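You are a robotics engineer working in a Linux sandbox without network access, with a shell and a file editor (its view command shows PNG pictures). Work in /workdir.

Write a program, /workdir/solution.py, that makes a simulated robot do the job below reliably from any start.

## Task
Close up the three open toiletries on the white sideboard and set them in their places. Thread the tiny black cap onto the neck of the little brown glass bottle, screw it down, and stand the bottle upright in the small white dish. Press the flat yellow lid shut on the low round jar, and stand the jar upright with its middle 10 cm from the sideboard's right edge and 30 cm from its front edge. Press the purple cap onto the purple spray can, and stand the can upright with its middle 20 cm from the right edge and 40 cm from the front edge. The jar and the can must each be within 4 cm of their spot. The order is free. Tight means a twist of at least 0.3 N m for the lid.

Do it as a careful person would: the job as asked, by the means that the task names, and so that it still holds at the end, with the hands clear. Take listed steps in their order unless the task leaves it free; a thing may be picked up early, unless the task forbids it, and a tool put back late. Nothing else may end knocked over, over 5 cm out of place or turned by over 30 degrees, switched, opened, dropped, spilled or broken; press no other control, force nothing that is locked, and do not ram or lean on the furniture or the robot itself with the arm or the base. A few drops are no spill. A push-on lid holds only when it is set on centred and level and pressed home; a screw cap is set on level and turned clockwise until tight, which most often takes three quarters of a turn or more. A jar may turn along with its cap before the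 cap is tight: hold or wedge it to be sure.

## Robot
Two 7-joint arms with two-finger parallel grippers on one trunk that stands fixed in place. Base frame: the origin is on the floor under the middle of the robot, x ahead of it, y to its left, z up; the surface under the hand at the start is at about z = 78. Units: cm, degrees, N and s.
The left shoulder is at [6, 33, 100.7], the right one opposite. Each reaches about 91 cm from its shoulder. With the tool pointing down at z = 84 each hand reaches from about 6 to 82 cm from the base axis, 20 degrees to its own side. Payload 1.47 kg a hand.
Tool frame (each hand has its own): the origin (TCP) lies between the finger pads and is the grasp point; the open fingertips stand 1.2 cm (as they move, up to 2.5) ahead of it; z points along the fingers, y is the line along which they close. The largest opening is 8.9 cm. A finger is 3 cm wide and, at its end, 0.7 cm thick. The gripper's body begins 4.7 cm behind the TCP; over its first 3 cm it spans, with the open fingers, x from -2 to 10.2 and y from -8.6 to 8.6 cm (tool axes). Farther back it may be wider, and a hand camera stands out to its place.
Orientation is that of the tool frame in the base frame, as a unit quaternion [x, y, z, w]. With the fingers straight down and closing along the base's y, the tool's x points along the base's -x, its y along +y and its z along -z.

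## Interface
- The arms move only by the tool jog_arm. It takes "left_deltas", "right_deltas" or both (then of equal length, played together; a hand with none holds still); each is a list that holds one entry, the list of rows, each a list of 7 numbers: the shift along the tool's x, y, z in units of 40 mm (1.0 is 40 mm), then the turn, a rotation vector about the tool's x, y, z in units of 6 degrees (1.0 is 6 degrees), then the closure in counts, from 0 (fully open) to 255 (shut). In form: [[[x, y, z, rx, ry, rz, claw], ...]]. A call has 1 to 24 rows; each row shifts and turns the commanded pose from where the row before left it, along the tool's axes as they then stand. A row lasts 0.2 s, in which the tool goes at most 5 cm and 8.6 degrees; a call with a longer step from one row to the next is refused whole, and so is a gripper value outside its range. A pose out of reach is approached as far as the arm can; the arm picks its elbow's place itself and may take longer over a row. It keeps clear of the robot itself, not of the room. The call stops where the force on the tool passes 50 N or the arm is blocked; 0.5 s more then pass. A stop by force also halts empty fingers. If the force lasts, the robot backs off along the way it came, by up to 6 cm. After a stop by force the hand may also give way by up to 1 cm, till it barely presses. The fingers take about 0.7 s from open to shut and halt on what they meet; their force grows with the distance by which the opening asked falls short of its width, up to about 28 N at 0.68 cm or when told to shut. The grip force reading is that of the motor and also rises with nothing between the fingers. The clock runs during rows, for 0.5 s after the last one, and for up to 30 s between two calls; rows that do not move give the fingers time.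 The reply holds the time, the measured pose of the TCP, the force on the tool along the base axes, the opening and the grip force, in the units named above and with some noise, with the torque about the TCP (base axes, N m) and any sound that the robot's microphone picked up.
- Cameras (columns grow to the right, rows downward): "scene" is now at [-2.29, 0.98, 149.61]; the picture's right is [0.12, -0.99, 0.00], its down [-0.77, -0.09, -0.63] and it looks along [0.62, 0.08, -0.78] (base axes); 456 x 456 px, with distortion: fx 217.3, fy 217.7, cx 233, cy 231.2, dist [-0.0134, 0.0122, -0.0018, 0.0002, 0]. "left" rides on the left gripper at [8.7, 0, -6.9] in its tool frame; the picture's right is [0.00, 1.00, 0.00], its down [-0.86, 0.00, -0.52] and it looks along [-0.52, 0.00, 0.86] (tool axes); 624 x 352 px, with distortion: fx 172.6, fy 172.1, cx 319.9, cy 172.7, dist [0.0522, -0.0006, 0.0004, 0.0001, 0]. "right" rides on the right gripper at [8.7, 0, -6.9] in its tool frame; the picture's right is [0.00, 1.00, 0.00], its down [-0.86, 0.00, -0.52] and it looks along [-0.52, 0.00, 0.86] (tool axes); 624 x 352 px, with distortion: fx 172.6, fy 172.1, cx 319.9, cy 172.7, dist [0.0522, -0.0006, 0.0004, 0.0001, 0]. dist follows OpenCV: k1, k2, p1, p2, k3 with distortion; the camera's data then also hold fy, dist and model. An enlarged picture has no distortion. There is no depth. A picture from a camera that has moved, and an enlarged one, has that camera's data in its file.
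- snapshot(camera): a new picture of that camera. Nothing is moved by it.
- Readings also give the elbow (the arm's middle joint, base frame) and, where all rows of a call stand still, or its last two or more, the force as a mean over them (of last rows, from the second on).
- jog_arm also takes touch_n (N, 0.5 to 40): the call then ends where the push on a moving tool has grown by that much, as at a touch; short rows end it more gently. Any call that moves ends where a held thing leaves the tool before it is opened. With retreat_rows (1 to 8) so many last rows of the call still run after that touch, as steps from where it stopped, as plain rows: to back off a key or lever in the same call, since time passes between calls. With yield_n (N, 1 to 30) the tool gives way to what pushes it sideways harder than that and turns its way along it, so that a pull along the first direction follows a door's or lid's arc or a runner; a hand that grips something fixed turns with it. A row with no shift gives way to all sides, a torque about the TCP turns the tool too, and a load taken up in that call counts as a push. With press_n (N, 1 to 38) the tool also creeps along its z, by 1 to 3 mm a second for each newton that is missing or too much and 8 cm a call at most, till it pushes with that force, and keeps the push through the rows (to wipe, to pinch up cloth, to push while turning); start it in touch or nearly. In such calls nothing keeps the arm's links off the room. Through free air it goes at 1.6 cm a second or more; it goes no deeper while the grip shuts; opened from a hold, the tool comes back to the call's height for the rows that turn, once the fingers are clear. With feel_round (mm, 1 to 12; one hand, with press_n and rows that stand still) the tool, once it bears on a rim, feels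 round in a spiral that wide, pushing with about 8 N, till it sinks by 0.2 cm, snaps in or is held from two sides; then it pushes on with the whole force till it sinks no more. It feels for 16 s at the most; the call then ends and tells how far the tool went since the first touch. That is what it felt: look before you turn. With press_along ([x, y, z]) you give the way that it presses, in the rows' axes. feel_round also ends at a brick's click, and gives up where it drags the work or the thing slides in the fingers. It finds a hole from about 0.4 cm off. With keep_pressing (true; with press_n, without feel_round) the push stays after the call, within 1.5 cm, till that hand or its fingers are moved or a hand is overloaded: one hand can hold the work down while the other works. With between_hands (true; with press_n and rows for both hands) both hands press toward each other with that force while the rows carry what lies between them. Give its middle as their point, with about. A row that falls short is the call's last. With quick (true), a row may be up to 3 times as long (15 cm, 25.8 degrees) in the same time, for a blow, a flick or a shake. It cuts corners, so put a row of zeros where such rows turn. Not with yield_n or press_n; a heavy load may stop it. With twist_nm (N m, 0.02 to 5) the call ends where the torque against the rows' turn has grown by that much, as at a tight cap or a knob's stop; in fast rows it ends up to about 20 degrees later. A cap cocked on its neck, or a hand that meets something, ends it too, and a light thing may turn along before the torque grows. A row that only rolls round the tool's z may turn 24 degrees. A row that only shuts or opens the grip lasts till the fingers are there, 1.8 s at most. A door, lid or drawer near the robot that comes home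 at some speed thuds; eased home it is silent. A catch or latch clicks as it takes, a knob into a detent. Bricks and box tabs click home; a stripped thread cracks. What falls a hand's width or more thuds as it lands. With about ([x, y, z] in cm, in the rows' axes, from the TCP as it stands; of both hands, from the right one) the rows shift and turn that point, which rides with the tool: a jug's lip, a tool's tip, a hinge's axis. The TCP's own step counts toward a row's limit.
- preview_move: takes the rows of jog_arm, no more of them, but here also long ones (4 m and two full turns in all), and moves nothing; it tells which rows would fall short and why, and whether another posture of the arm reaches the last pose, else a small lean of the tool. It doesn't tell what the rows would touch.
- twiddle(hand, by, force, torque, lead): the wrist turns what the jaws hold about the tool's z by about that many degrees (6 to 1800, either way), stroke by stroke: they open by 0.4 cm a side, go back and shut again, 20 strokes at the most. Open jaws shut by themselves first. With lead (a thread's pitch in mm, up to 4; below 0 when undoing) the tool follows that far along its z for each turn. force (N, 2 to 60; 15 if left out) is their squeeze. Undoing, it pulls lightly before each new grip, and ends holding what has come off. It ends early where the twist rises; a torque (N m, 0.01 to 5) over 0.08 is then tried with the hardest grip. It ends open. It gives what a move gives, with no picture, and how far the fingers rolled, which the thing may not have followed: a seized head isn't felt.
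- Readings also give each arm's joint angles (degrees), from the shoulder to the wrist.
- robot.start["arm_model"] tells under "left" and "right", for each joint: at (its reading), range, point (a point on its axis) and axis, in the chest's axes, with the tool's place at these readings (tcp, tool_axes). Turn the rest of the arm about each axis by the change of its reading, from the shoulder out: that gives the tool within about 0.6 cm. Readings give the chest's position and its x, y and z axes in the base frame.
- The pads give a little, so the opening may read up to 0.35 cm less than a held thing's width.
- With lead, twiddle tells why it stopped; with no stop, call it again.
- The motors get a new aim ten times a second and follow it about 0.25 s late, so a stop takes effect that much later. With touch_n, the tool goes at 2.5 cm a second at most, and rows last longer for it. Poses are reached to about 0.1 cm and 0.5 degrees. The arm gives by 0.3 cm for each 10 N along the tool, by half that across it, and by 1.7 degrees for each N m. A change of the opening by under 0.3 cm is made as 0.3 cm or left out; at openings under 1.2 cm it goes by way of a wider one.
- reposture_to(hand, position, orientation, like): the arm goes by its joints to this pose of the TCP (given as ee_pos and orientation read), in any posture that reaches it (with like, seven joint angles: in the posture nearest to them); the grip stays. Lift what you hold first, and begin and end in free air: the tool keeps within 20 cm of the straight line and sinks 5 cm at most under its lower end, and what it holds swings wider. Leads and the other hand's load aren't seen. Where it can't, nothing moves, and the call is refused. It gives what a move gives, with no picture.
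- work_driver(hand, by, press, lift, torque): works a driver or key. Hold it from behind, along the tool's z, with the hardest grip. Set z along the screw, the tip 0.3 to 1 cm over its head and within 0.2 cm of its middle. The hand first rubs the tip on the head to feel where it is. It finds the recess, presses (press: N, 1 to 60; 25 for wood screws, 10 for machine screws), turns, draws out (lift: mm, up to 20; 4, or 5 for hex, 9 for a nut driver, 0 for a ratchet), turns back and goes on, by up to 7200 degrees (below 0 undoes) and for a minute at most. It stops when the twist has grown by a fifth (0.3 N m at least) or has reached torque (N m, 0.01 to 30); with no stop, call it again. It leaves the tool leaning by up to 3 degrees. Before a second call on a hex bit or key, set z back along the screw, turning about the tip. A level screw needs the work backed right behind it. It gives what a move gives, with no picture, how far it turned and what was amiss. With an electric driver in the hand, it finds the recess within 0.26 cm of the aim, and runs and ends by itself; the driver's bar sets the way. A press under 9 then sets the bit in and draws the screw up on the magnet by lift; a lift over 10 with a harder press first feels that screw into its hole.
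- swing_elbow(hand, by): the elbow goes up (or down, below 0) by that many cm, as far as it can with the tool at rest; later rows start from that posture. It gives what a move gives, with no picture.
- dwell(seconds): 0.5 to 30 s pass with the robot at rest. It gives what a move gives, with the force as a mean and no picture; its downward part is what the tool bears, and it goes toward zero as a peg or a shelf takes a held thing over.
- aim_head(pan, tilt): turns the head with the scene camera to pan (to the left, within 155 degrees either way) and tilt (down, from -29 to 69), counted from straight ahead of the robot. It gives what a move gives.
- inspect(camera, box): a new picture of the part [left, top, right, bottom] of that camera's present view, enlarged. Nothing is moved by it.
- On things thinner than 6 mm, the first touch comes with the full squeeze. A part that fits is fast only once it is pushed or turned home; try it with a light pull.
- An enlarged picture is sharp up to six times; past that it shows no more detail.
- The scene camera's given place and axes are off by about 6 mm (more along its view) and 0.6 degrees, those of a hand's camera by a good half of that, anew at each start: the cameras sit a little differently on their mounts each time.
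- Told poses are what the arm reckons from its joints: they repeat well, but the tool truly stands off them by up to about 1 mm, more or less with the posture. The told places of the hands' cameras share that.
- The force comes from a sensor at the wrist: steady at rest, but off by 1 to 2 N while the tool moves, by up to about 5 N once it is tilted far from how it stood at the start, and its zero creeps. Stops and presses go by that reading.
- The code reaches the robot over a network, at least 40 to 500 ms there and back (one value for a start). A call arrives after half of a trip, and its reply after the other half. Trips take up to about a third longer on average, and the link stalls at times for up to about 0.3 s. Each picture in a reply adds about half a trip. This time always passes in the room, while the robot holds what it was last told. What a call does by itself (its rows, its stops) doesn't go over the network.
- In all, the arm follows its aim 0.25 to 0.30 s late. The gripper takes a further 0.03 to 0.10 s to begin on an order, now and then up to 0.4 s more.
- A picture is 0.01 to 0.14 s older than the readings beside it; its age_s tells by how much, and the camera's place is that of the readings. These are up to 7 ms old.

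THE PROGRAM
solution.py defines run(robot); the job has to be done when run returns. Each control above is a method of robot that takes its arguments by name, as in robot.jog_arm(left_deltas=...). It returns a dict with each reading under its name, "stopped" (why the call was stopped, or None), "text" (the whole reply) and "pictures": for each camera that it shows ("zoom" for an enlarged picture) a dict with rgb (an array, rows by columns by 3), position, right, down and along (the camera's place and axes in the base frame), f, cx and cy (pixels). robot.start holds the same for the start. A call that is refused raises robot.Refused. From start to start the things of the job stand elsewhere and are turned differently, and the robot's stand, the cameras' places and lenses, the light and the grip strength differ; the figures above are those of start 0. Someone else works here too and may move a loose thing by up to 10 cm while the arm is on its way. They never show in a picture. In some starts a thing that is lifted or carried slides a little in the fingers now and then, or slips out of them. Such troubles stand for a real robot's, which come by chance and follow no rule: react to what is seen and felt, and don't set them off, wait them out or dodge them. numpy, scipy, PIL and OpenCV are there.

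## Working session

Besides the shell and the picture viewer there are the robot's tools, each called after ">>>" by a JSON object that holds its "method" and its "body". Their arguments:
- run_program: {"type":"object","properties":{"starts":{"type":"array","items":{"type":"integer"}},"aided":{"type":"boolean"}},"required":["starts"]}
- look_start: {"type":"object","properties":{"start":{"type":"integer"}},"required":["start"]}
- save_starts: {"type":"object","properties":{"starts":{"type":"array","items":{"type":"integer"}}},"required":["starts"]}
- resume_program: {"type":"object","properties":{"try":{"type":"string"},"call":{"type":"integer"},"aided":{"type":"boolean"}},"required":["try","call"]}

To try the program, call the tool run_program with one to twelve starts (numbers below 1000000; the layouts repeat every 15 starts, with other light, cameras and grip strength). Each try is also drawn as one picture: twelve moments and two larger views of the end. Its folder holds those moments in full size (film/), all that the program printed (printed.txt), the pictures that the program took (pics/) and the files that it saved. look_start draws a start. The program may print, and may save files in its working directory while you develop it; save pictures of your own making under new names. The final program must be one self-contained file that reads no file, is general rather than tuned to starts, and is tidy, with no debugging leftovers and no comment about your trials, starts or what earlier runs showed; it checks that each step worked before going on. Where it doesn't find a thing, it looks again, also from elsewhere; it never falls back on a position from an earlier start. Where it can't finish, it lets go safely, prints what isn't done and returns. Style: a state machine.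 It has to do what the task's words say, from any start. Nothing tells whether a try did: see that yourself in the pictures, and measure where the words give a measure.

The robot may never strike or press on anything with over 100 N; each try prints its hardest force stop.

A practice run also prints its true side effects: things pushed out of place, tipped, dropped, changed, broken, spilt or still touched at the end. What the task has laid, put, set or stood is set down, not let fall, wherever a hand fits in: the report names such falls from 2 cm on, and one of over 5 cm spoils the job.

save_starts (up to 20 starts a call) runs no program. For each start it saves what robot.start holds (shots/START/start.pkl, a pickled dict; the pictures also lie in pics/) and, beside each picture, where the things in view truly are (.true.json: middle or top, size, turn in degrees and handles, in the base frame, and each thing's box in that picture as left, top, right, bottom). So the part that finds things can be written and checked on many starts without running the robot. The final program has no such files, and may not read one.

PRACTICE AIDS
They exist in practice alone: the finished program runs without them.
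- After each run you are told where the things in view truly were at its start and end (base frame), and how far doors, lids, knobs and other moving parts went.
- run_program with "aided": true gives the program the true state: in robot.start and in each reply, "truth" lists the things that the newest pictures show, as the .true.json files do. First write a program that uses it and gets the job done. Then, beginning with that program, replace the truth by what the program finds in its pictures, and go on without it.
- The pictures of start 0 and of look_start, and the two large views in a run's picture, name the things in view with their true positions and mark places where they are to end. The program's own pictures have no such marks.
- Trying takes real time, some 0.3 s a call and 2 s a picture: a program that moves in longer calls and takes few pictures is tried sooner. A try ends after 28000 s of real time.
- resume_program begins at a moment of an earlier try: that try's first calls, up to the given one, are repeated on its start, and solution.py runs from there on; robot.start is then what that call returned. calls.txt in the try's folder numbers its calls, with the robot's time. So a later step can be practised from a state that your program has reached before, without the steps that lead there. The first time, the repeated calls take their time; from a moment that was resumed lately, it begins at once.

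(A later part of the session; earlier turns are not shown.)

```bash
cd /workdir && cat dev/parts/p4_plan.py
```

```text
# -------------------------------------------------------------------------------------------- planning

HOLD_YAW, HOLD_TILT, HOLD_HEIGHT, HOLD_AHEAD = 90.0, -80.0, 4.5, 1.2    # the hand that steadies the bottle
HOLD_POSTURE = [15.0, 25.0, 0.0, 120.0, 95.0, 80.0, -150.0]             # its joints, with the elbow high
SCREW_YAW, SCREW_STROKE = -268.0, 56.0      # the screwing hand keeps its flat side to that hand's camera
WAITING = {"jar": (-5.5, 2.0), "can": (-4.0, 1.5), "bottle": (10.0, -4.0)}      # of a lid: aside, over the rim


def gap_to(points, cylinders, enough=3.0):
    """The least distance from the points to upright cylinders (rows of x, y, radius, top), up to enough."""
    low, high = points.min(0) - enough, points.max(0) + enough
    x, y, radius, top = cylinders.T
    near = (x + radius > low[0]) & (x - radius < high[0]) & (y + radius > low[1]) & (y - radius < high[1])
    x, y, radius, top = cylinders[near & (top > low[2])].T
    points = points[points[:, 2] < top.max(initial=0.0) + enough]
    aside = np.hypot(points[:, :1] - x, points[:, 1:2] - y) - radius
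    return float(np.maximum(aside, points[:, 2:] - top).min(initial=enough))


def opening_for(thing):
    return min(FULL_OPENING, thing.shape.width + 2.4)


def grip_pose(arm, thing, xy, foot, spin, tilt):
    """The tool pose that has the thing between the middles of the pads."""
    tip = tip_reach(thing.shape.width)
    pose = arm.pose_at([*xy, foot + thing.shape.grip + 1.5], spin, tilt)
    return pose.moved(-(tip - 1.5) * pose.axes[:, 2])


def holding_pose(xy):
    pose = Pose(np.array([*xy, TOP + HOLD_HEIGHT]), HOLD_YAW, HOLD_TILT)
    return pose.moved(-HOLD_AHEAD * pose.axes[:, 2] * [1, 1, 0])


@dataclass
class Step:
    """A thing is taken up and set down, or put on its container; or a lid that is on is made fast."""
    thing: Thing
    arm: Arm
    take: Pose
    put: Pose
    target: np.ndarray          # where the thing's foot is to go
    onto: Thing = None          # the container that is to be closed; the thing itself if its lid is on
    turn_to: float = None       # the tilt to which the hand turns a toppled thing before it sets it down

    def goal(self, held_at):
        """Where the carrying ends: over the target, or beside the container, so that this is in view."""
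        if not self.onto:
            return self.put.bringing(held_at, self.target + (3.0 if self.target[2] == TOP else 5.0) * UP)
        aside, over = WAITING[self.onto.name]
        rim = self.onto.base + self.onto.shape.height * UP
        return self.put.bringing(held_at, rim + over * UP + aside * self.put.axes[:, 0])


class Planner:
    """Chooses hands, grips, spots and routes that keep clear of everything else."""

    LEAST_GAP, GOOD_GAP = 0.8, 2.5
    SPINS = range(45, 316, 15)
    TILTS = (0.0, -15.0, -25.0, -35.0, -45.0, -55.0, -62.0)
    QUARTER_TURNS = ((25.0, -65.0), (-65.0, 25.0))      # from tilt to tilt

    def __init__(self, arms, things, board, clutter):
        self.arms, self.things, self.board, self.clutter = arms, things, board, clutter
        self.dish = things["dish"]
        self.containers = [things[name] for name in ("can", "jar", "bottle")]
        for thing in things.values():
            in_dish = not (thing.lost or self.dish.lost) and 0 < np.linalg.norm(thing.xy - self.dish.xy) < 3.0
            thing.foot = TOP + DISH_FLOOR * in_dish
        for container in self.containers:
            place = self.place_of(container)
            container.placed = (container.fast and container.upright and not container.lost and place is not None and
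                                np.linalg.norm(container.xy - place[:2]) < (2.8 if container.name in SPOTS else 1.8))

    def cylinders(self, *but):
        rows = [[*t.xy, t.shape.radius, t.foot + t.shape.height] for t in separate(self.things)
                if not t.lost and t not in but]
        return np.vstack([np.reshape(rows, (-1, 4)), self.clutter])

    def hand_gap(self, arm, pose, opening, cylinders):
        """The room round the hand and the forearm at this pose."""
        hand = pose.pos + np.vstack([HAND_BODY, *finger_points(opening)]) @ pose.axes.T
        to_wall = self.board.depth - self.board.local(hand[:, :2])[:, 0].max()
        wrist = arm.wrist(pose)
        forearm = wrist + np.linspace(0, 0.6, 12)[:, None] * (arm.shoulder - wrist)
        return min(gap_to(hand, cylinders), gap_to(forearm, cylinders, 9.0) - 6.0, to_wall)

    def room_at(self, xy, thing, *but):
        radius = thing.shape.radius
        return gap_to(np.array([[*xy, TOP]]), self.cylinders(thing, *but), radius + 5.0) - radius

    def best_pose(self, arm, thing, poses, *but):
        """(merit, pose) of the best of these poses, given by their spins, for holding the thing; or None."""
        cylinders = self.cylinders(thing, *but)
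        liked = (180, 240, 120)[thing.setbacks % 3]     # after a setback, the hand comes from another side
        found = []
        for spin, pose in poses.items():
            if arm.reaches(pose) and arm.reaches(pose.at_height(TRAVEL_Z)):
                gap = self.hand_gap(arm, pose, opening_for(thing), cylinders)
                strain = max(arm.stretch(pose), arm.stretch(pose.at_height(TRAVEL_Z)), 60.0) - 60.0
                if gap >= self.LEAST_GAP:
                    found.append((min(gap, self.GOOD_GAP) - abs(spin - liked) / 200 - strain / 4, pose))
        return max(found, key=lambda f: f[0], default=None)

    def best_grip(self, arm, thing, xy, foot, tilt, *but):
        poses = {spin: grip_pose(arm, thing, xy, foot, spin, tilt) for spin in self.SPINS}
        return self.best_pose(arm, thing, poses, *but)

    def turn_over(self, thing):
        """The step that gives a toppled thing a quarter turn, from its top onto its side or onto its foot; or None."""
        found = []
        for arm, tilts in itertools.product(self.arms, self.QUARTER_TURNS):
            lean = math.radians(abs(tilts[0]))
            depth = min((thing.shape.height / 2 - 0.2 - 1.5 * math.sin(lean)) / math.cos(lean), 1.5)
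            held_at = np.array([0.0, 0.0, tip_reach(thing.shape.width) - depth])
            yaw = thing.bearing + (180.0 if tilts[1] < tilts[0] else 0.0)
            spins = [arm.sign * (yaw - arm.bearing(thing.xy)) % 360] if thing.lying else self.SPINS
            poses = {spin: arm.pose_at(thing.middle, spin, tilts[0]).bringing(held_at, thing.middle)
                     for spin in spins if 25 < spin < 335 and depth > 0}
            take = self.best_pose(arm, thing, poses)
            step = take and self.turning_step(arm, thing, take[1], held_at, tilts)
            if step:
                found.append((take[0] + tilts[0] / 100 - abs(step.put.yaw - step.take.yaw) / 200, step))
        return max(found, key=lambda f: f[0], default=(0, None))[1]

    def turning_step(self, arm, thing, take, held_at, tilts):
        """The step that carries the thing to a spot with room for the hand to swing between the tilts, or None."""
        cylinders = self.cylinders(thing)
        for xy, spin in itertools.product(self.free_spots(thing), (180, 150, 210)):
            middle = np.array([*xy, thing.middle[2]])
            swing = [arm.pose_at(middle, spin, tilt).bringing(held_at, middle) for tilt in np.linspace(*tilts, 4)]
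            if all(arm.reaches(pose) and arm.reaches(pose.at_height(TRAVEL_Z))
                   and self.hand_gap(arm, pose, opening_for(thing), cylinders) > 2.0 for pose in swing):
                step = self.passable(Step(thing, arm, take, swing[0], np.array([*xy, TOP]), turn_to=tilts[1]))
                if step:
                    return step
        return None

    def transfer(self, thing, target, *but, onto=None, arms=None):
        """The best step that takes the thing to the target, or None."""
        found = []
        for arm in arms or self.arms:
            for tilt in (0.0,) if onto else self.TILTS:
                put = self.best_grip(arm, thing, target[:2], target[2], tilt, *but)
                take = put and self.best_grip(arm, thing, thing.xy, thing.foot, tilt)
                if take:
                    found.append((take[0] + put[0] + tilt / 30 - arm.stretch(put[1]) / 100,
                                  Step(thing, arm, take[1], put[1], np.array(target), onto)))
        return max(found, key=lambda f: f[0], default=(0, None))[1]

    def close(self, container):
        """The step that puts the lid on, or makes it fast where it is on already; or None."""
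        lid = self.things[LID_OF[container.name]]
        seat = container.base + SEAT[container.name] * UP
        if lid.lost and not container.closed:
            return None
        if container.name != "bottle" and container.closed:
            step = self.transfer(replace(lid, xy=container.xy, foot=seat[2]), seat, container, onto=container)
            return step and replace(step, thing=container)
        if container.name != "bottle":
            return self.transfer(lid, seat, container, onto=container)
        if not self.can_screw_at(container.xy):
            return None
        right = self.arms[1]
        put = replace(grip_pose(right, lid, container.xy, seat[2], 0.0, 0.0), yaw=SCREW_YAW)
        if container.closed:
            return Step(container, right, put, put, container.base, container)
        step = self.transfer(lid, seat, container, onto=container, arms=[right])
        return step and replace(step, put=put)

    def can_screw_at(self, xy):
        """Whether both hands have room at a bottle standing here."""
        bottle, cap = self.things["bottle"], self.things["black cap"]
        from_front = self.board.local(xy)[0]
        if not (42.0 <= xy[0] <= 58.0 and -10.0 <= xy[1] <= 10.0 and from_front > 6.0):
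            return False
        left, right = self.arms
        others = self.cylinders(bottle, cap)
        hold = holding_pose(xy)
        forearm = hold.pos + box_points((-14.0, 4.0), (18.0, 34.0), (5.0, 8.0))
        screws = [Pose(np.array([*xy, TOP + 9.0]), SCREW_YAW + s * SCREW_STROKE) for s in (-0.5, 0.0, 0.5)]
        return min(gap_to(forearm, others), self.hand_gap(left, hold, opening_for(bottle), others),
                   *(self.hand_gap(right, pose, 3.5, others) for pose in screws)) > 1.5

    def place_of(self, container):
        if container.name in SPOTS:
            return np.array([*self.board.spot(*SPOTS[container.name]), TOP])
        return None if self.dish.lost else self.dish.base + DISH_FLOOR * UP

    def place(self, container):
        """The step that stands the container in its place, or None."""
        target = self.place_of(container)
        if container.name not in SPOTS:
            free = target is not None and self.room_at(target[:2], container, self.dish) > 1.0
            return self.transfer(container, target) if free else None
        for shift in ((0, 0), (-1.5, 0), (0, -1.5), (0, 1.5), (1.5, 0)):
            if self.room_at(target[:2] + shift, container) > 1.0:
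                step = self.transfer(container, target + [*shift, 0])
                if step and not self.blocks_others(container, step.target[:2]):
                    return step
        return None

    def blocks_others(self, container, xy):
        """Whether the container, standing here, would leave the hands no room at another one's place."""
        home, container.xy = container.xy, xy
        loose = [t for t in self.things.values() if t not in (container, self.dish) and not t.placed]

        def can_be_placed(other):
            target, closed = self.place_of(other), replace(other, closed=True)
            return target is None or any(self.best_grip(arm, closed, target[:2], target[2], tilt, *loose)
                                         for tilt in self.TILTS for arm in self.arms)

        blocked = not all(can_be_placed(other) for other in self.containers if other in loose)
        container.xy = home
        return blocked

    def free_spots(self, thing):
        """Where the thing could stand for a while, the near and roomy spots first."""
        places = [self.board.spot(*spot) for name, spot in SPOTS.items() if name != thing.name]
        spots = [self.board.spot(a, b) for a in np.arange(9.0, 40.0, 3.0) for b in np.arange(12.0, 64.0, 3.0)]
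        spots = [xy for xy in spots
                 if self.room_at(xy, thing) > 1.5 and min(np.linalg.norm(xy - place) for place in places) > 12.0]
        return sorted(spots, key=lambda xy: np.linalg.norm(xy - thing.xy) - 6 * self.room_at(xy, thing))

    def shift(self, thing, useful):
        """A step that takes the thing to a free spot for which useful() then holds, or None."""
        home = thing.xy
        for xy in self.free_spots(thing) if self.transfer(thing, thing.base) else []:
            thing.xy = xy
            good = np.linalg.norm(xy - home) > 2.0 and useful()
            thing.xy = home
            step = good and self.passable(self.transfer(thing, [*xy, TOP]))
            if step:
                return step
        return None

    def put_down(self, arm):
        """The step that frees a hand of what it holds."""
        for xy in self.free_spots(arm.held):
            put = self.best_grip(arm, arm.held, xy, TOP, arm.pose.tilt)
            step = put and Step(arm.held, arm, arm.pose, put[1], np.array([*xy, TOP]))
            if step and self.route(step, arm.pose, arm.held_at):
                return step
        raise Trouble(f"there is no room to put the {arm.held.name} down")

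    def passable(self, step):
        """The step if there is a way to carry its thing, else None."""
        if not step or step.onto is step.thing:
            return step
        return step if self.route(step, step.take, (step.thing.base - step.take.pos) @ step.take.axes) else None

    def advance(self, container):
        for thing in (container, self.things[LID_OF[container.name]])[:1 if container.closed else 2]:
            if not (thing.upright or thing.lost):
                return self.turn_over(thing)
        return self.passable(self.place(container) if container.fast else self.close(container))

    def next_step(self, pending):
        """The next thing to do for one of these containers, else a move that makes room for it, else None."""
        for container in pending:
            step = self.advance(container)
            if step:
                return step
        loose = [t for t in separate(self.things) if not (t.lost or t.placed or t is self.dish)
                 and t.upright and t.closed == t.fast]
        for container in pending:
            own = (container.name, LID_OF[container.name])
            for thing in sorted(loose, key=lambda t: (t.name not in own, t.name not in LID_OF)):
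                step = self.shift(thing, lambda: self.advance(container))
                if step:
                    return step
        return None

    def views(self, arm, thing, spin):
        """Poses from which to look at the thing: high up on either side of it, and as low as there is room."""
        over = arm.pose_at([*thing.xy, TRAVEL_Z], spin)
        aside = 12.0 * arm.pose_at(over.pos, 0.0).axes[:, 1]
        poses = [arm.within_reach(arm.pose_at(over.pos + side * aside, spin)) for side in (-1, 1)]
        for z in TOP + np.array([6.0, 9.0, 13.0, 22.0]):
            low = arm.within_reach(over).at_height(z)
            if self.hand_gap(arm, low, FULL_OPENING, self.cylinders()) > 2.0:
                break
        return [*poses, low]

    def route(self, step, start, held_at):
        """Three legs (up, across, onto the goal) that carry the thing as low as there is room for, or None."""
        arm, thing, goal = step.arm, step.thing, step.goal(held_at)
        cylinders = self.cylinders(thing)
        spread = cylinders + [0, 0, thing.shape.radius + 0.7, 0.0 if thing.name in LID_OF.values() else 2.5]
        below = (start.axes @ held_at)[2]
        back = (start.pos - goal.pos) * [1, 1, 0]
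        distance = max(np.linalg.norm(back), 1e-6)
        across = np.cross(back, UP) / distance
        margin = min(4.0, *(self.board.local((p.pos + p.axes @ held_at)[:2]).min() - 0.5 for p in (start, goal)))

        def clear(a, b):
            count = 2 + int(max(np.linalg.norm(b.pos - a.pos) / 2, abs(b.yaw - a.yaw) / 10))
            for share in np.linspace(0, 1, count):
                pose = a.toward(b, share)
                foot = pose.pos + pose.axes @ held_at
                if (self.board.local(foot[:2]).min() < margin or not arm.reaches(pose)
                        or gap_to(foot[None], spread) < 0.3
                        or self.hand_gap(arm, pose, thing.shape.width, cylinders) < self.LEAST_GAP):
                    return False
            return True

        for height in (3.0, 6.5, 9.5, 18.0):
            z = max(max(TOP + height, thing.foot + 2.5) - below, min(start.pos[2], TRAVEL_Z))
            lifted, over = start.at_height(z), goal.at_height(max(z, goal.pos[2]))
            for short in (0.0, 3.0, 6.0, 9.0, 12.0):
                near = goal.at_height(z).moved(back * min(short / distance, 1.0))
                risen = near.at_height(over.pos[2])
                if not (clear(near, risen) and clear(risen, over)):
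                    continue
                for aside in (0, 5, -5, 10, -10, 16, -16):
                    middle = lifted.toward(near, 0.5).moved(across * aside)
                    for via in (middle, replace(middle, yaw=lifted.yaw), replace(middle, yaw=near.yaw)):
                        if clear(lifted, via) and clear(via, near):
                            return [lifted], [via, near], [risen, over, goal]
        return None
```

```bash
cd /workdir && cat dev/parts/p5_job.py
```

```text
# ------------------------------------------------------------------------------------------------- job

class State(enum.Enum):
    SURVEY = enum.auto()
    LOOK_AROUND = enum.auto()
    CALIBRATE = enum.auto()
    CHOOSE = enum.auto()
    EXAMINE = enum.auto()
    APPROACH = enum.auto()
    TAKE = enum.auto()
    CARRY = enum.auto()
    TURN_OVER = enum.auto()
    SET_DOWN = enum.auto()
    SET_LID_ON = enum.auto()
    PRESS_LID = enum.auto()
    PULL_LID = enum.auto()
    LEAVE_LID = enum.auto()
    STEADY_BOTTLE = enum.auto()
    SCREW_CAP = enum.auto()
    UNSCREW_CAP = enum.auto()
    LEAVE_BOTTLE = enum.auto()
    RECOVER = enum.auto()
    FINISH = enum.auto()


class Job:
    """The state machine.  Each state is the method of its name and returns the next state."""

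    MOST_TROUBLES, MOST_STEPS, MOST_SETBACKS = 30, 60, 8
    NUDGES = [(0, 0, 0), (0, 0, 0), (0.2, 0, 0), (-0.2, 0, 0), (0, 0.2, 0), (0, -0.2, 0)]    # of a lid, try by try
    TIGHT = 0.42                # N m
    LEAST_TURN = 150.0          # a cap that is stiff sooner sits cocked on its neck

    def __init__(self, robot):
        self.link = Link(robot)
        self.left, self.right = self.arms = [Arm(self.link, "left"), Arm(self.link, "right")]
        self.things = {name: Thing(name) for name in SEARCH_ORDER}
        self.eyes = Eyes(self.link, self.arms, self.things)
        self.planner = self.step = None
        self.calibrated = self.stuck = False
        self.troubles = self.steps = 0
        self.tries = dict.fromkeys(LID_OF, 0)       # at closing each container
        self.not_found = set()
        self.bare_load = 0.0                        # what the working hand read before it met the container
        self.turned = 0.0                           # how far the black cap is down its thread

    def run(self):
        state = State.SURVEY
        while state:
            try:
                state = getattr(self, state.name.lower())()
            except Trouble as trouble:
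                print(f"{state.name}: {trouble}")
                self.troubles += 1
                if self.step:
                    self.step.thing.setbacks += 1
                    self.step.thing.doubtful = (self.step.onto or self.step.thing).doubtful = True
                state = State.RECOVER if self.troubles < self.MOST_TROUBLES else State.FINISH

    def missing(self):
        return [thing for thing in self.eyes.standing() if thing.lost and thing not in self.not_found]

    def doubted(self):
        """The things that need a close look, containers first."""
        return [thing for thing in sorted(self.eyes.standing(), key=lambda thing: thing.name not in LID_OF)
                if thing.doubtful and not thing.lost and thing.setbacks < self.MOST_SETBACKS]

    def given_up(self, container):
        lid = self.things[LID_OF[container.name]]
        return container.setbacks >= self.MOST_SETBACKS or not container.fast and (
            lid.setbacks >= self.MOST_SETBACKS or self.tries[container.name] >= len(self.NUDGES))

    def clear_for(self, arm):
        (self.left if arm is self.right else self.right).park()

    def plan(self):
        self.planner = Planner(self.arms, self.things, self.eyes.board, self.eyes.clutter())

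    def survey(self):
        for arm in (self.right, self.left):
            arm.park()
        self.eyes.survey()
        self.not_found = {thing for thing in self.not_found if thing.lost}
        if self.missing() and not any(arm.held for arm in self.arms):
            return State.LOOK_AROUND
        return State.CHOOSE if self.calibrated else State.CALIBRATE

    def look_around(self):
        """Looks from above for what the head's camera does not find."""
        lookouts = [thing.xy for thing in self.missing() if thing.xy is not None]
        lookouts += [self.eyes.board.spot(a, b) for b in (14, 36, 58) for a in (14, 34, 52)]
        for xy in lookouts:
            if self.missing():
                arm = self.left if xy[1] > 0 else self.right
                self.clear_for(arm)
                arm.open_to(FULL_OPENING)
                arm.travel(arm.within_reach(arm.pose_at([*xy, TRAVEL_Z + 4.0], 180.0)))
                self.eyes.look_out(arm, xy, self.missing())
        self.not_found.update(thing for thing in self.missing() if thing.doubtful)
        for thing in self.missing():
            thing.doubtful = True
        return State.SURVEY if self.missing() else State.CHOOSE if self.calibrated else State.CALIBRATE

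    def calibrate(self):
        """Each hand looks at the yellow lid from nine places, which shows how the cameras sit on their mounts."""
        lid = self.things["yellow lid"]
        if lid.lost:
            return State.FINISH
        self.plan()
        for arm in self.arms:
            self.clear_for(arm)
            arm.open_to(FULL_OPENING)
            bearings = []
            for spin, view in itertools.product((60.0, 180.0, 300.0), range(3)):
                pose = self.planner.views(arm, lid, spin)[view]
                if bearings or pose.pos[2] >= TRAVEL_Z:
                    arm.travel(pose)
                    bearing = self.eyes.bearing_of_lid(arm, 2.0 if bearings else 4.0)
                    bearings += [bearing] if bearing else []
            self.eyes.calibrate_hand(arm, bearings)
        self.right.park()
        self.eyes.calibrate_head()
        for thing in self.things.values():
            thing.lost = True
        self.calibrated = True
        return State.SURVEY

    def choose(self):
        self.plan()
        for arm in self.arms:
            if arm.held:
                self.step = self.planner.put_down(arm)
                return State.CARRY
        if self.doubted():
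            return State.EXAMINE
        pending = [c for c in self.planner.containers if not (c.placed or c.lost or self.given_up(c))]
        self.steps += 1
        if not pending or self.steps > self.MOST_STEPS:
            return State.FINISH
        self.step = step = self.planner.next_step(pending)
        was_stuck, self.stuck = self.stuck, step is None
        if self.stuck:
            return State.FINISH if was_stuck else State.SURVEY
        self.clear_for(step.arm)
        return State.STEADY_BOTTLE if step.onto is step.thing and step.thing.name == "bottle" else State.APPROACH

    def examine(self):
        """Looks from four sides at a thing that may have toppled."""
        thing, self.step = self.doubted()[0], None
        arm = self.left if thing.xy[1] > 0 else self.right
        self.clear_for(arm)
        arm.open_to(FULL_OPENING)
        pictures = []
        for spin in (45.0, 135.0, 225.0, 315.0):
            over = arm.pose_at([*thing.xy, TRAVEL_Z], spin)
            arm.travel(arm.within_reach(over.moved(12.0 * over.axes[:, 0])))
            pictures.append(self.eyes.close_up(arm, thing, 1.5 + SHAPES[thing.kind].height / 5))
        self.eyes.find_pose(thing, pictures)
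        if thing.lost:
            thing.setbacks += 1
            return State.LOOK_AROUND
        if not thing.upright:
            print(f"The {thing.name} has toppled.")
        return State.SURVEY if self.missing() else State.CHOOSE

    def approach(self):
        """Goes over the thing, and looks at it from high up and from close by."""
        step, arm, thing = self.step, self.step.arm, self.step.thing
        planned = thing.xy
        arm.open_to(opening_for(thing))
        arm.travel(step.take.at_height(TRAVEL_Z))
        self.eyes.sight(arm, thing, 3.0)
        if np.linalg.norm(thing.xy - planned) > 1.5:
            return State.SURVEY
        arm.move(step.take.moved([*(thing.xy - planned), thing.shape.height - thing.shape.grip + 3.0]))
        self.eyes.sight(arm, thing, 0.9)
        step.take = step.take.moved([*(thing.xy - planned), 0.0])
        arm.settle(step.take.at_height(arm.pose.pos[2]))
        return State.TAKE

    def take(self):
        step, arm, thing = self.step, self.step.arm, self.step.thing
        if step.onto is thing:
            self.bare_load = arm.load()
        if arm.move(step.take, step=0.5, touch_n=5):
            raise Trouble(f"the hand met something on its way down to the {thing.name}")
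        arm.grip(thing)
        if step.onto is not thing:
            return State.CARRY
        step.put = step.take
        self.tries[thing.name] += 1
        self.link.heard = ""
        return State.PRESS_LID

    def carry(self):
        """Carries the thing low to its goal, and watches it in the fingers and the dish if it goes there."""
        step, arm, thing = self.step, self.step.arm, self.step.thing
        legs = self.planner.route(step, arm.pose, arm.held_at)
        if not legs:
            raise Trouble(f"there is no clear way for the {thing.name}")
        for leg, pace in zip(legs, (1.0, 2.0, 2.0)):
            if all(np.linalg.norm(pose.pos - arm.pose.pos) < 0.1 and abs(pose.yaw - arm.pose.yaw) < 1 for pose in leg):
                continue
            arm.move(*leg, step=pace, turn=6.0)
            slide = thing.upright and self.eyes.watch_held(arm)
            below = arm.held_foot()[:2]
            if slide > 1.2 and self.planner.room_at(below, thing) > 0.5:
                print(f"The {thing.name} slid in the fingers; it is set down to be taken anew.")
                self.step = Step(thing, arm, arm.pose, replace(arm.pose, tilt=step.put.tilt), np.array([*below, TOP]))
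                return State.SET_DOWN
            if slide:
                return State.CARRY
            if not step.onto and step.target[2] > TOP and np.linalg.norm(below - step.target[:2]) < 14.0:
                self.eyes.glance(arm, self.things["dish"])
                planned, step.target = step.target, self.planner.place_of(thing)
                if np.linalg.norm(step.target - planned) > 2.0:
                    raise Trouble("the dish has been moved")
        if not step.onto:
            return State.SET_DOWN if step.turn_to is None else State.TURN_OVER
        return State.STEADY_BOTTLE if step.onto.name == "bottle" else State.SET_LID_ON

    def turn_over(self):
        """Gives the thing a quarter turn about its middle, just clear of the sideboard."""
        step, arm, thing = self.step, self.step.arm, self.step.thing
        middle = arm.held_at + thing.shape.height / 2 * UP @ step.put.axes
        pivot = step.target + (SHAPES[thing.kind].on_its_side().radius + 1.0) * UP
        swing = [replace(step.put, tilt=tilt) for tilt in np.linspace(step.put.tilt, step.turn_to, 7)]
        arm.move(*(pose.bringing(middle, pivot) for pose in swing), step=2.0)
        step.put, arm.held_tilt = swing[-1], step.turn_to
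        thing.axis = UPRIGHT if thing.lying else level(step.put.yaw + (180.0 if step.turn_to < 0 else 0.0))
        thing.doubtful = True
        arm.held_at = middle - thing.shape.height / 2 * UP @ step.put.axes
        return State.SET_DOWN

    def set_down(self):
        step, arm, thing = self.step, self.step.arm, self.step.thing
        put = step.put.bringing(arm.held_at, step.target)
        arm.move(put.at_height(arm.pose.pos[2]), step=1.0)
        if not arm.move(put.moved(-2.0 * UP), step=0.25, touch_n=3):
            raise Trouble(f"the {thing.name} met nothing to stand on")
        thing.xy, thing.foot = step.target[:2], step.target[2]
        arm.open_to(opening_for(thing))
        arm.move(arm.pose.at_height(max(arm.pose.pos[2], put.pos[2] + thing.shape.height - thing.shape.grip + 3.0)))
        self.eyes.sight(arm, thing, 0.9)
        return State.SURVEY

    def set_lid_on(self):
        """Looks where the container's mouth is, and lowers the lid onto it till it touches."""
        step, arm, container = self.step, self.step.arm, self.step.onto
        if container.name == "bottle":
            view = step.put.bringing(arm.held_at, container.base + (container.shape.height + 3.5) * UP)
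            arm.move(arm.pose.at_height(view.pos[2]), view, step=2.0)
            self.eyes.sight(arm, container, 0.9, "neck")
        else:
            self.eyes.sight(arm, container, 2.0)
            self.eyes.sight(arm, container, 0.6)
        nudge = step.put.axes @ self.NUDGES[self.tries[container.name]]
        self.tries[container.name] += 1
        self.link.heard = ""
        step.put = home = step.put.bringing(arm.held_at, container.base + SEAT[container.name] * UP + nudge)
        arm.move(home.at_height(arm.pose.pos[2]), step=2.0)
        arm.settle(home.moved((container.shape.height - SEAT[container.name] + 0.8) * UP))
        self.bare_load = arm.load()
        if not arm.move(home.moved(-0.8 * UP), step=0.15, touch_n=3):
            raise Trouble(f"the {step.thing.name} did not meet the {container.name}")
        if container.name != "bottle":
            return State.PRESS_LID
        if self.lid_height() > 0.8:
            arm.feel_round(8)
        if self.lid_height() > 0.8:
            raise Trouble("the black cap does not go over the neck")
        arm.move(home.at_height(arm.pose.pos[2]))
        arm.held, container.closed, self.turned = None, True, 0.0
        return State.SCREW_CAP

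    def lid_height(self):
        """How far the hand is above where it would be with the lid home."""
        return self.step.arm.measured()[0][2] - self.step.put.pos[2]

    def take_off(self, container):
        """Notes that the container is open again, with its lid in the working hand."""
        arm, lid = self.step.arm, self.things[LID_OF[container.name]]
        arm.held, arm.held_at = lid, np.array([0.0, 0.0, tip_reach(lid.shape.width) + lid.shape.grip])
        container.closed = lid.lost = False

    def press_lid(self):
        arm = self.step.arm
        for force in (15, 19):
            if "snap" not in self.link.heard:
                arm.move(arm.pose.moved(-1.4 * UP), step=0.06, touch_n=force)
        return State.LEAVE_LID if "snap" in self.link.heard else State.PULL_LID

    def pull_lid(self):
        """No snap was heard.  A lid that is home all the same takes the container's weight when it is lifted."""
        step, arm = self.step, self.step.arm
        arm.move(step.put.moved(1.6 * UP), step=0.25)
        if arm.load() - self.bare_load < 0.8:
            self.take_off(step.onto)
            raise Trouble(f"the {arm.held.name} did not go home")
        arm.move(step.put.moved(-1.5 * UP), step=0.2, touch_n=3)
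        return State.LEAVE_LID

    def leave_lid(self):
        step, arm, container = self.step, self.step.arm, self.step.onto
        lid = self.things[LID_OF[container.name]]
        container.closed = container.fast = True
        arm.open_to(opening_for(lid))
        arm.move(step.put.moved((lid.shape.height + 3.0) * UP), step=2.0)
        self.eyes.sight(arm, container, 0.9)
        return State.SURVEY

    def steady_bottle(self):
        """The left hand takes the bottle from the side, so that it cannot turn along with its cap."""
        bottle, left = self.step.onto, self.left
        planned = bottle.xy
        left.open_to(opening_for(bottle))
        left.reposture(holding_pose(planned + [0.0, 10.0]).at_height(TRAVEL_Z + 10.0), HOLD_POSTURE)
        left.move(holding_pose(planned + [0.0, 6.0]).at_height(TRAVEL_Z))
        left.raise_elbow()
        self.eyes.sight(left, bottle, 3.0)
        if np.linalg.norm(bottle.xy - planned) > 1.5:
            raise Trouble("the bottle has been moved")
        left.move(holding_pose(bottle.xy).at_height(TRAVEL_Z), holding_pose(bottle.xy).moved(8.0 * UP))
        self.eyes.sight(left, bottle, 0.9)
        left.settle(holding_pose(bottle.xy).moved(8.0 * UP))
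        if left.move(holding_pose(bottle.xy), step=0.5, touch_n=6):
            raise Trouble("the left hand met something on its way down to the bottle")
        left.grip(bottle)
        if not bottle.closed:
            return State.SET_LID_ON
        self.tries["bottle"] += 1
        self.step.put = home = replace(self.step.put, pos=np.array([*bottle.xy, self.step.put.pos[2]]))
        self.right.open_to(SHAPES["black cap"].width + 1.5)
        self.right.travel(home.moved(6.0 * UP + 10.0 * home.axes[:, 0]))
        self.right.settle(home.moved(6.0 * UP))
        if self.right.move(home.moved(0.2 * UP), step=0.5, touch_n=5):
            raise Trouble("the right hand met something on its way down to the black cap")
        return State.SCREW_CAP

    def stroke(self, way):
        """Turns the cap as far as there is room, down its thread (way 1) or up (-1).  True if it got stiff."""
        arm, home = self.right, self.step.put
        if arm.claw != SHUT:
            arm.move(replace(home, yaw=SCREW_YAW + way * SCREW_STROKE / 2).moved(0.2 * UP))
            arm.set_claw(SHUT)
            if abs(arm.read("opening") - SHAPES["black cap"].width) > 0.35:
                raise Trouble("the black cap is not between the fingers")
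        before = arm.pose
        end = replace(home, yaw=SCREW_YAW - way * SCREW_STROKE / 2).at_height(before.pos[2] - 0.16 * way)
        arm.move(before.moved(-0.1 * way * UP))
        stiff = arm.move(end, turn=4.0, twist_nm=self.TIGHT if way > 0 else 2 * self.TIGHT)
        self.turned += before.yaw - arm.pose.yaw
        return stiff or abs(arm.read("ft_torque")[2]) > 0.8 * self.TIGHT

    def screw_cap(self):
        for _ in range(12):
            if self.stroke(1):
                if self.turned < self.LEAST_TURN and self.tries["bottle"] < 3:
                    return State.UNSCREW_CAP
                self.step.onto.fast = True
                return State.LEAVE_BOTTLE
            self.right.open_to(SHAPES["black cap"].width + 1.0)
        return State.UNSCREW_CAP

    def unscrew_cap(self):
        """Takes off a cap that is cocked or does not bite, so that it can be set on anew."""
        arm = self.right
        for _ in range(math.ceil(min(self.turned, 360.0) / SCREW_STROKE) + 2):
            arm.open_to(SHAPES["black cap"].width + 1.0)
            self.stroke(-1)
        if arm.move(replace(arm.pose, yaw=SCREW_YAW).moved(3.0 * UP), step=0.25, touch_n=4):
            raise Trouble("the black cap neither gets tight nor comes off")
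        self.take_off(self.step.onto)
        raise Trouble("the black cap did not run down its thread and was taken off again")

    def leave_bottle(self):
        """The right hand draws away first, then the left one lets go."""
        left, right = self.arms
        if right.pose.pos[1] > -25.0:
            if not right.held:
                right.open_to(SHAPES["black cap"].width + 1.5)
            right.move(replace(right.pose, yaw=SCREW_YAW).moved(6.0 * UP), step=2.0)
            right.move(right.pose.moved(12.0 * right.pose.axes[:, 0]))
            right.park()
        left.open_to(opening_for(self.things["bottle"]))
        left.rise(8.0)
        return State.SURVEY

    def recover(self):
        """Lets go of all but what hangs in the air; that is put down after the next survey."""
        at_bottle = self.left.pose.tilt < HOLD_TILT + 10.0
        for arm in (self.right,) if at_bottle else self.arms:
            if arm.held:
                arm.set_claw(SHUT)
                arm.check_hold()
            in_air = arm.held and arm.held_foot()[2] > arm.held.foot + 0.4
            if not in_air and arm.claw == SHUT:
                if arm.held:
                    arm.held.xy = arm.held_foot()[:2]
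                arm.open_to(min(arm.read("opening") + 2.0, FULL_OPENING))
        return State.LEAVE_BOTTLE if at_bottle and self.left.pose.pos[2] < TRAVEL_Z - 5.0 else State.SURVEY

    def finish(self):
        for arm in (self.right, self.left):
            try:
                if arm.held and arm.held_foot()[2] > arm.held.foot + 0.4:
                    back = arm.pose.bringing(arm.held_at, arm.held.base)
                    arm.travel(back.moved(6.0 * UP))
                    arm.move(back.moved(-2.0 * UP), step=0.25, touch_n=3)
                if arm.claw == SHUT:
                    arm.open_to(min(arm.read("opening") + 2.0, FULL_OPENING))
                arm.park()
            except Trouble as trouble:
                print(f"FINISH: {trouble}")
        for name, lid in LID_OF.items():
            container = self.things[name]
            if not container.fast:
                print(f"Not done: the {lid} is not fast on the {name}.")
            if not container.placed:
                print(f"Not done: the {name} is not in its place.")
        if all(self.things[name].placed for name in LID_OF):
            print("All three are closed and stand in their places.")
        return None


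def run(robot):
    Job(robot).run()
```

```bash
cd /workdir && cat dev/parts/p6_debug.py dev/parts/p7_debug.py; for i in 1 2 3 4 5; do echo "--- i$i"; cat dev/parts/i$i.py; done; cat dev/ed.py dev/summ.py dev/lg.sh; ls
```

```text
_call = Link.call
_log = open("log.txt", "w")
_count = [0]
def _logged(self, control, **arguments):
    _count[0] += 1
    short = {k: (f"{len(v[0])} rows sum {np.round(np.sum(v[0], 0)[:6] * [4, 4, 4, 6, 6, 6], 2).tolist()} claw {v[0][-1][6]}" if k.endswith("deltas") else v) for k, v in arguments.items()}
    _log.write(f"#{_count[0]} {control} {short}\n"); _log.flush()
    reply = _call(self, control, **arguments)
    if control not in ("inspect", "snapshot"):
        side = "left" if "left_deltas" in arguments or arguments.get("hand") == "left" else "right"
        keep = {k.replace(side + "_", ""): v for k, v in reply.items() if k in ("time_s", "stopped", "heard") or k in [side + "_" + n for n in ("ee_pos", "wrist_force", "ft_torque", "opening", "grip_force", "joint angles", "mean force")]}
        _log.write(f"    {keep}\n")
        extra = [l for l in reply["text"].split("\n") if not l.startswith(("left_", "right_", "time_s", "chest", "head", "truth"))]
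        if extra: _log.write(f"    {' | '.join(extra)[:500]}\n")
        _log.flush()
    return reply
Link.call = _logged
def note(*a):
    _log.write("@ " + " ".join(str(x) for x in a) + "\n"); _log.flush()


import pickle
_T = {}
def _truth(rep):
    for t in rep.get('truth', []):
        if 'size' not in t: continue
        n = t['name']
        if n == 'lid':
            s = sorted(t['size']); n = 'yellow lid' if s[-1] > 6.5 else 'purple cap' if s[-1] > 4 else 'black cap'
        else: n = n.split()[-1]
        _T[n] = t
_call2 = Link.call
_last = [None]
def _keep(self, control, **arguments):
    reply = _call2(self, control, **arguments); _truth(reply)
    if control == 'inspect':
        d = dict(reply['pictures']['zoom']); d['cam'] = arguments['camera']; d['truth'] = dict(_T); d['read'] = {k: v for k, v in self.reading.items() if k not in ('pictures', 'truth', 'arm_model', 'text')}
        _last[0] = d
    return reply
Link.call = _keep
_fit = [None]
_refine = Picture.refine
def _ref(self, *a, **k):
    r = _refine(self, *a, **k); _fit[0] = r if _fit[0] is None or r[0] > _fit[0][0] else _fit[0]; return r
Picture.refine = _ref
def _wrap(name, tell):
    inner = getattr(Eyes, name)
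    def outer(self, *a, **k):
        _fit[0] = None; out = None
        try:
            out = inner(self, *a, **k); return out
        finally:
            tag = tell(self, out, *a)
            if tag and _last[0] is not None:
                cam = self.head if _last[0]['cam'] == 'scene' else [c for r, c in self.hands.items() if r.side == _last[0]['cam']][0]
                _last[0].update(error=cam.error.copy(), white=cam.white, things={n: dict(vars(t)) for n, t in self.things.items()}, held={r.side: (r.held.name, r.held_at) for r in self.hands if r.held})
                pickle.dump(_last[0], open(f"{_count[0]:03d}_{tag}.pkl".replace(' ', ''), 'wb'))
    setattr(Eyes, name, outer)
def _err(t): return (t.xy - _T[t.name]['centre'][:2]).round(2) if t.name in _T and t.xy is not None else ''
def _sight(self, out, arm, thing, reach, part=None):
    note('sight', arm.side, part or thing.kind, reach, 'fit %.2f' % _fit[0][0], _fit[0][1][:2].round(2), 'LOST' if thing.lost else '', _err(thing)); return f'sight{reach}_{part or thing.kind}'
def _search(self, out, picture, thing, middles, arm=None):
    note('search', arm.side if arm else 'head', thing.kind, len(middles), 'fit %.2f' % _fit[0][0], _fit[0][1][:2].round(2), 'LOST' if thing.lost else '', _err(thing))
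def _watch(self, out, arm):
    note('watch', arm.held.kind, out); return f'watch_{arm.held.kind}'
_wrap('bearing_of_lid', lambda self, out, arm, reach: _sight(self, out, arm, self.things['yellow lid'], reach)); _wrap('sight', _sight); _wrap('search', _search); _wrap('watch_held', _watch)
def _glance(self, out, arm, thing):
    note('glance', arm.side, 'fit %.2f' % _fit[0][0], _fit[0][1][:2].round(2), _err(thing)); return 'glance_dish'
_wrap('glance', _glance)
_pics = []
_cu = Eyes.close_up
def _cu2(self, arm, thing, reach):
    p = _cu(self, arm, thing, reach); d = _last[0]
    d.update(error=self.hands[arm].error.copy(), white=self.hands[arm].white, things={n: dict(vars(t)) for n, t in self.things.items()}); p.d = d; return p
Eyes.close_up = _cu2
_fp = Eyes.find_pose
def _fp2(self, thing, pictures):
    _fit[0] = None
    for i, p in enumerate(pictures): pickle.dump(dict(p.d, hidden=p.hidden > 0), open(f"{_count[0]:03d}_exam{i}_{thing.kind}.pkl".replace(' ', ''), 'wb'))
    _fp(self, thing, pictures); t = _T.get(thing.name, {})
    note('pose', thing.kind, 'fit %.2f' % _fit[0][0], np.round(thing.axis, 2), _err(thing), 'LOST' if thing.lost else '', 'true', t.get('tilt'), t.get('yaw'))
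Eyes.find_pose = _fp2
_wrap('survey', lambda self, out: 'scene'); _wrap('look_out', lambda self, out, *a: 'lookout')
_wrap('calibrate_hand', lambda self, out, arm, s: note('mount', arm.side, self.hands[arm].error.round(2)))
_load = Arm.load
def _ld(self):
    v = _load(self); note('load', v); return v
Arm.load = _ld
def _state(name):
    inner = getattr(Job, name)
    def outer(self):
        s = self.step
        note('STATE', name, self.link.reading['time_s'], (s.thing.kind, s.arm.side, s.take.tilt, s.target.round(1).tolist(), 'h %.2f' % self.lid_height(), 'turned %.0f' % self.turned) if s and name not in ('survey', 'choose') else '')
        try: return inner(self)
        except Trouble as t:
            note('TROUBLE', t); raise
    setattr(Job, name, outer)
for _s in State: _state(_s.name.lower())
--- i1
_c3 = Link.call
def _deaf(self, control, **a):
    r = _c3(self, control, **a); self.heard = ""; return r
Link.call = _deaf
_sc = Job.screw_cap
def _sc2(self):
    Job.LEAST_TURN = 400.0 if self.tries["bottle"] < 2 else 150.0
    return _sc(self)
Job.screw_cap = _sc2
--- i2
Job.NUDGES = [(0.4, 0.2, 0), (-0.45, 0, 0), (0, 0, 0), (0.2, 0, 0), (-0.2, 0, 0), (0, 0.2, 0)]
--- i3
_done = set()
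_rng = np.random.default_rng(5)
_ch = Job.choose
def _fake(thing):
    if thing.kind not in _done:
        _done.add(thing.kind)
        a = _rng.uniform(0, 6.28); d = _rng.uniform(2, 9)
        thing.xy = thing.xy + d * np.array([np.cos(a), np.sin(a)]); note('FAKE', thing.kind, round(d, 1))
def _ch2(self):
    self.plan()
    pending = [c for c in self.planner.containers if not (c.placed or c.lost)]
    step = pending and not any(a.held for a in self.arms) and self.planner.next_step(pending)
    if step:
        if step.thing.kind not in _done: _fake(step.thing)
        elif step.onto: _fake(step.onto)
        elif step.target[2] > TOP: _fake(self.things['dish'])
    return _ch(self)
Job.choose = _ch2
--- i4
_done = set()
_sv = Job.survey
def _sv2(self):
    for n in LID_OF:
        if self.things[n].fast and n not in _done:
            _done.add(n); self.things[n].fast = False; self.things[n].closed = False; self.things[n].lost = True
    return _sv(self)
Job.survey = _sv2
--- i5
# experiment: topple things on purpose, and let the program put them right
_todo = [("black cap", "lay"), ("black cap", "invert"), ("purple cap", "lay"), ("purple cap", "invert"), ("all", "doubt")]
_seen = set()
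_ch = Job.choose
Job.MOST_STEPS = 100
def _ch2(self):
    self.plan()
    if any(a.held for a in self.arms) or self.doubted(): return _ch(self)
    for n in LID_OF:
        if self.things[n].fast and n not in _seen:
            _seen.add(n); _todo.append((n, "doubt"))
            if n != "jar": _todo.append((n, "fell"))
    while _todo:
        name, how = _todo.pop(0)
        if how == "doubt":
            for t in self.things.values(): t.doubtful = name in (t.name, "all")
            return _ch(self)
        thing = self.things[name]
        if thing.lost: continue
        if how == "fell":
            step = None
            for xy in self.planner.free_spots(thing):
                if self.planner.room_at(xy, thing) > 4.9 and np.min(np.linalg.norm(self.planner.cylinders(thing)[:, :2] - xy, axis=1)) > 14 and 45 < xy[0] < 62:
                    step = self.planner.passable(self.planner.transfer(thing, [*xy, TOP]))
                    if step and step.take.tilt == 0: step.turn_to = -50.0; break
                    step = None
        else:
            if how == "invert":
                if not thing.lying: continue
                thing.axis = level(thing.bearing + 180)
            step = self.planner.turn_over(thing)
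        self.step = step
        note('TOPPLE', name, how, step and (step.arm.side, step.take, step.put))
        if step:
            self.clear_for(step.arm); return State.APPROACH
    return _ch(self)
Job.choose = _ch2
P='/workdir/dev/parts/'
import glob
def path(p): return glob.glob(P+p+'*')[0]
def sub(p, a, b, new):
    p=path(p); s=open(p).read(); assert s.count(a)==1,(a,s.count(a)); i=s.index(a); j=s.index(b,i) if b else len(s); open(p,'w').write(s[:i]+new+s[j:])
def rep(p, a, new, n=1):
    p=path(p); s=open(p).read(); assert s.count(a)==n,(a,s.count(a)); open(p,'w').write(s.replace(a,new))
import sys,re,glob,collections
import numpy as np
fits=collections.defaultdict(list); errs=collections.defaultdict(list)
for run in sorted(sum((glob.glob('/workdir/runs/'+p) for p in sys.argv[1:]),[])):
    try: L=[l[2:].rstrip() for l in open(run+'/log.txt') if l.startswith('@')]
    except OSError: continue
    out=[]
    for l in L:
        m=re.match(r'(sight|search) (\w+) ([a-z ]+) ([\d.]+) fit ([\d.]+) \[.*?\] (LOST)? ?(\[.*\])?',l)
        if m:
            key=(m[1],m[2]=='head',m[3]); fits[key].append(float(m[5]))
            if m[7] and m[1]=='sight' and float(m[4])<1: errs[key].append(np.linalg.norm([float(x) for x in m[7][1:-1].split()]))
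            if m[6]: out.append(l)
        elif l.startswith(('TROUBLE','glance')) or l.startswith('watch') and not l.endswith(' 0.0'): out.append(l)
        elif re.match(r'STATE (press_lid|screw_cap|leave_bottle|unscrew|pull_lid|look_around)',l): out.append(l.split()[1]+' '+re.sub(r".*'(h .*)\)",r'\1',l).replace("'",'') )
    print(run.split('/')[-1],' | '.join(out)[:900])
for k in sorted(fits): print(k,len(fits[k]),'fit min %.2f med %.2f'%(min(fits[k]),np.median(fits[k])), 'err med %.2f max %.2f'%(np.median(errs[k]),max(errs[k])) if errs[k] else '')
#!/bin/bash
# lg.sh run pattern before after [nth]
n=$(grep -n "$2" /workdir/runs/$1/log.txt | sed -n "${5:-1}p" | cut -d: -f1)
sed -n "$((n-$3)),$((n+$4))p" /workdir/runs/$1/log.txt | grep -v "search head\|inspect" | sed -e "s/'joint angles': \[[^]]*\]//; s/.*joints allow a turn[^]]*\]//; s/'stopped': None, //; s/'//g; s/'mean force[^]]*\]//" | grep -v '^ *$' | cut -c1-260
__pycache__
dev
mont.py
pics
runs
shots
solution.py
start0
summ.py
view
```

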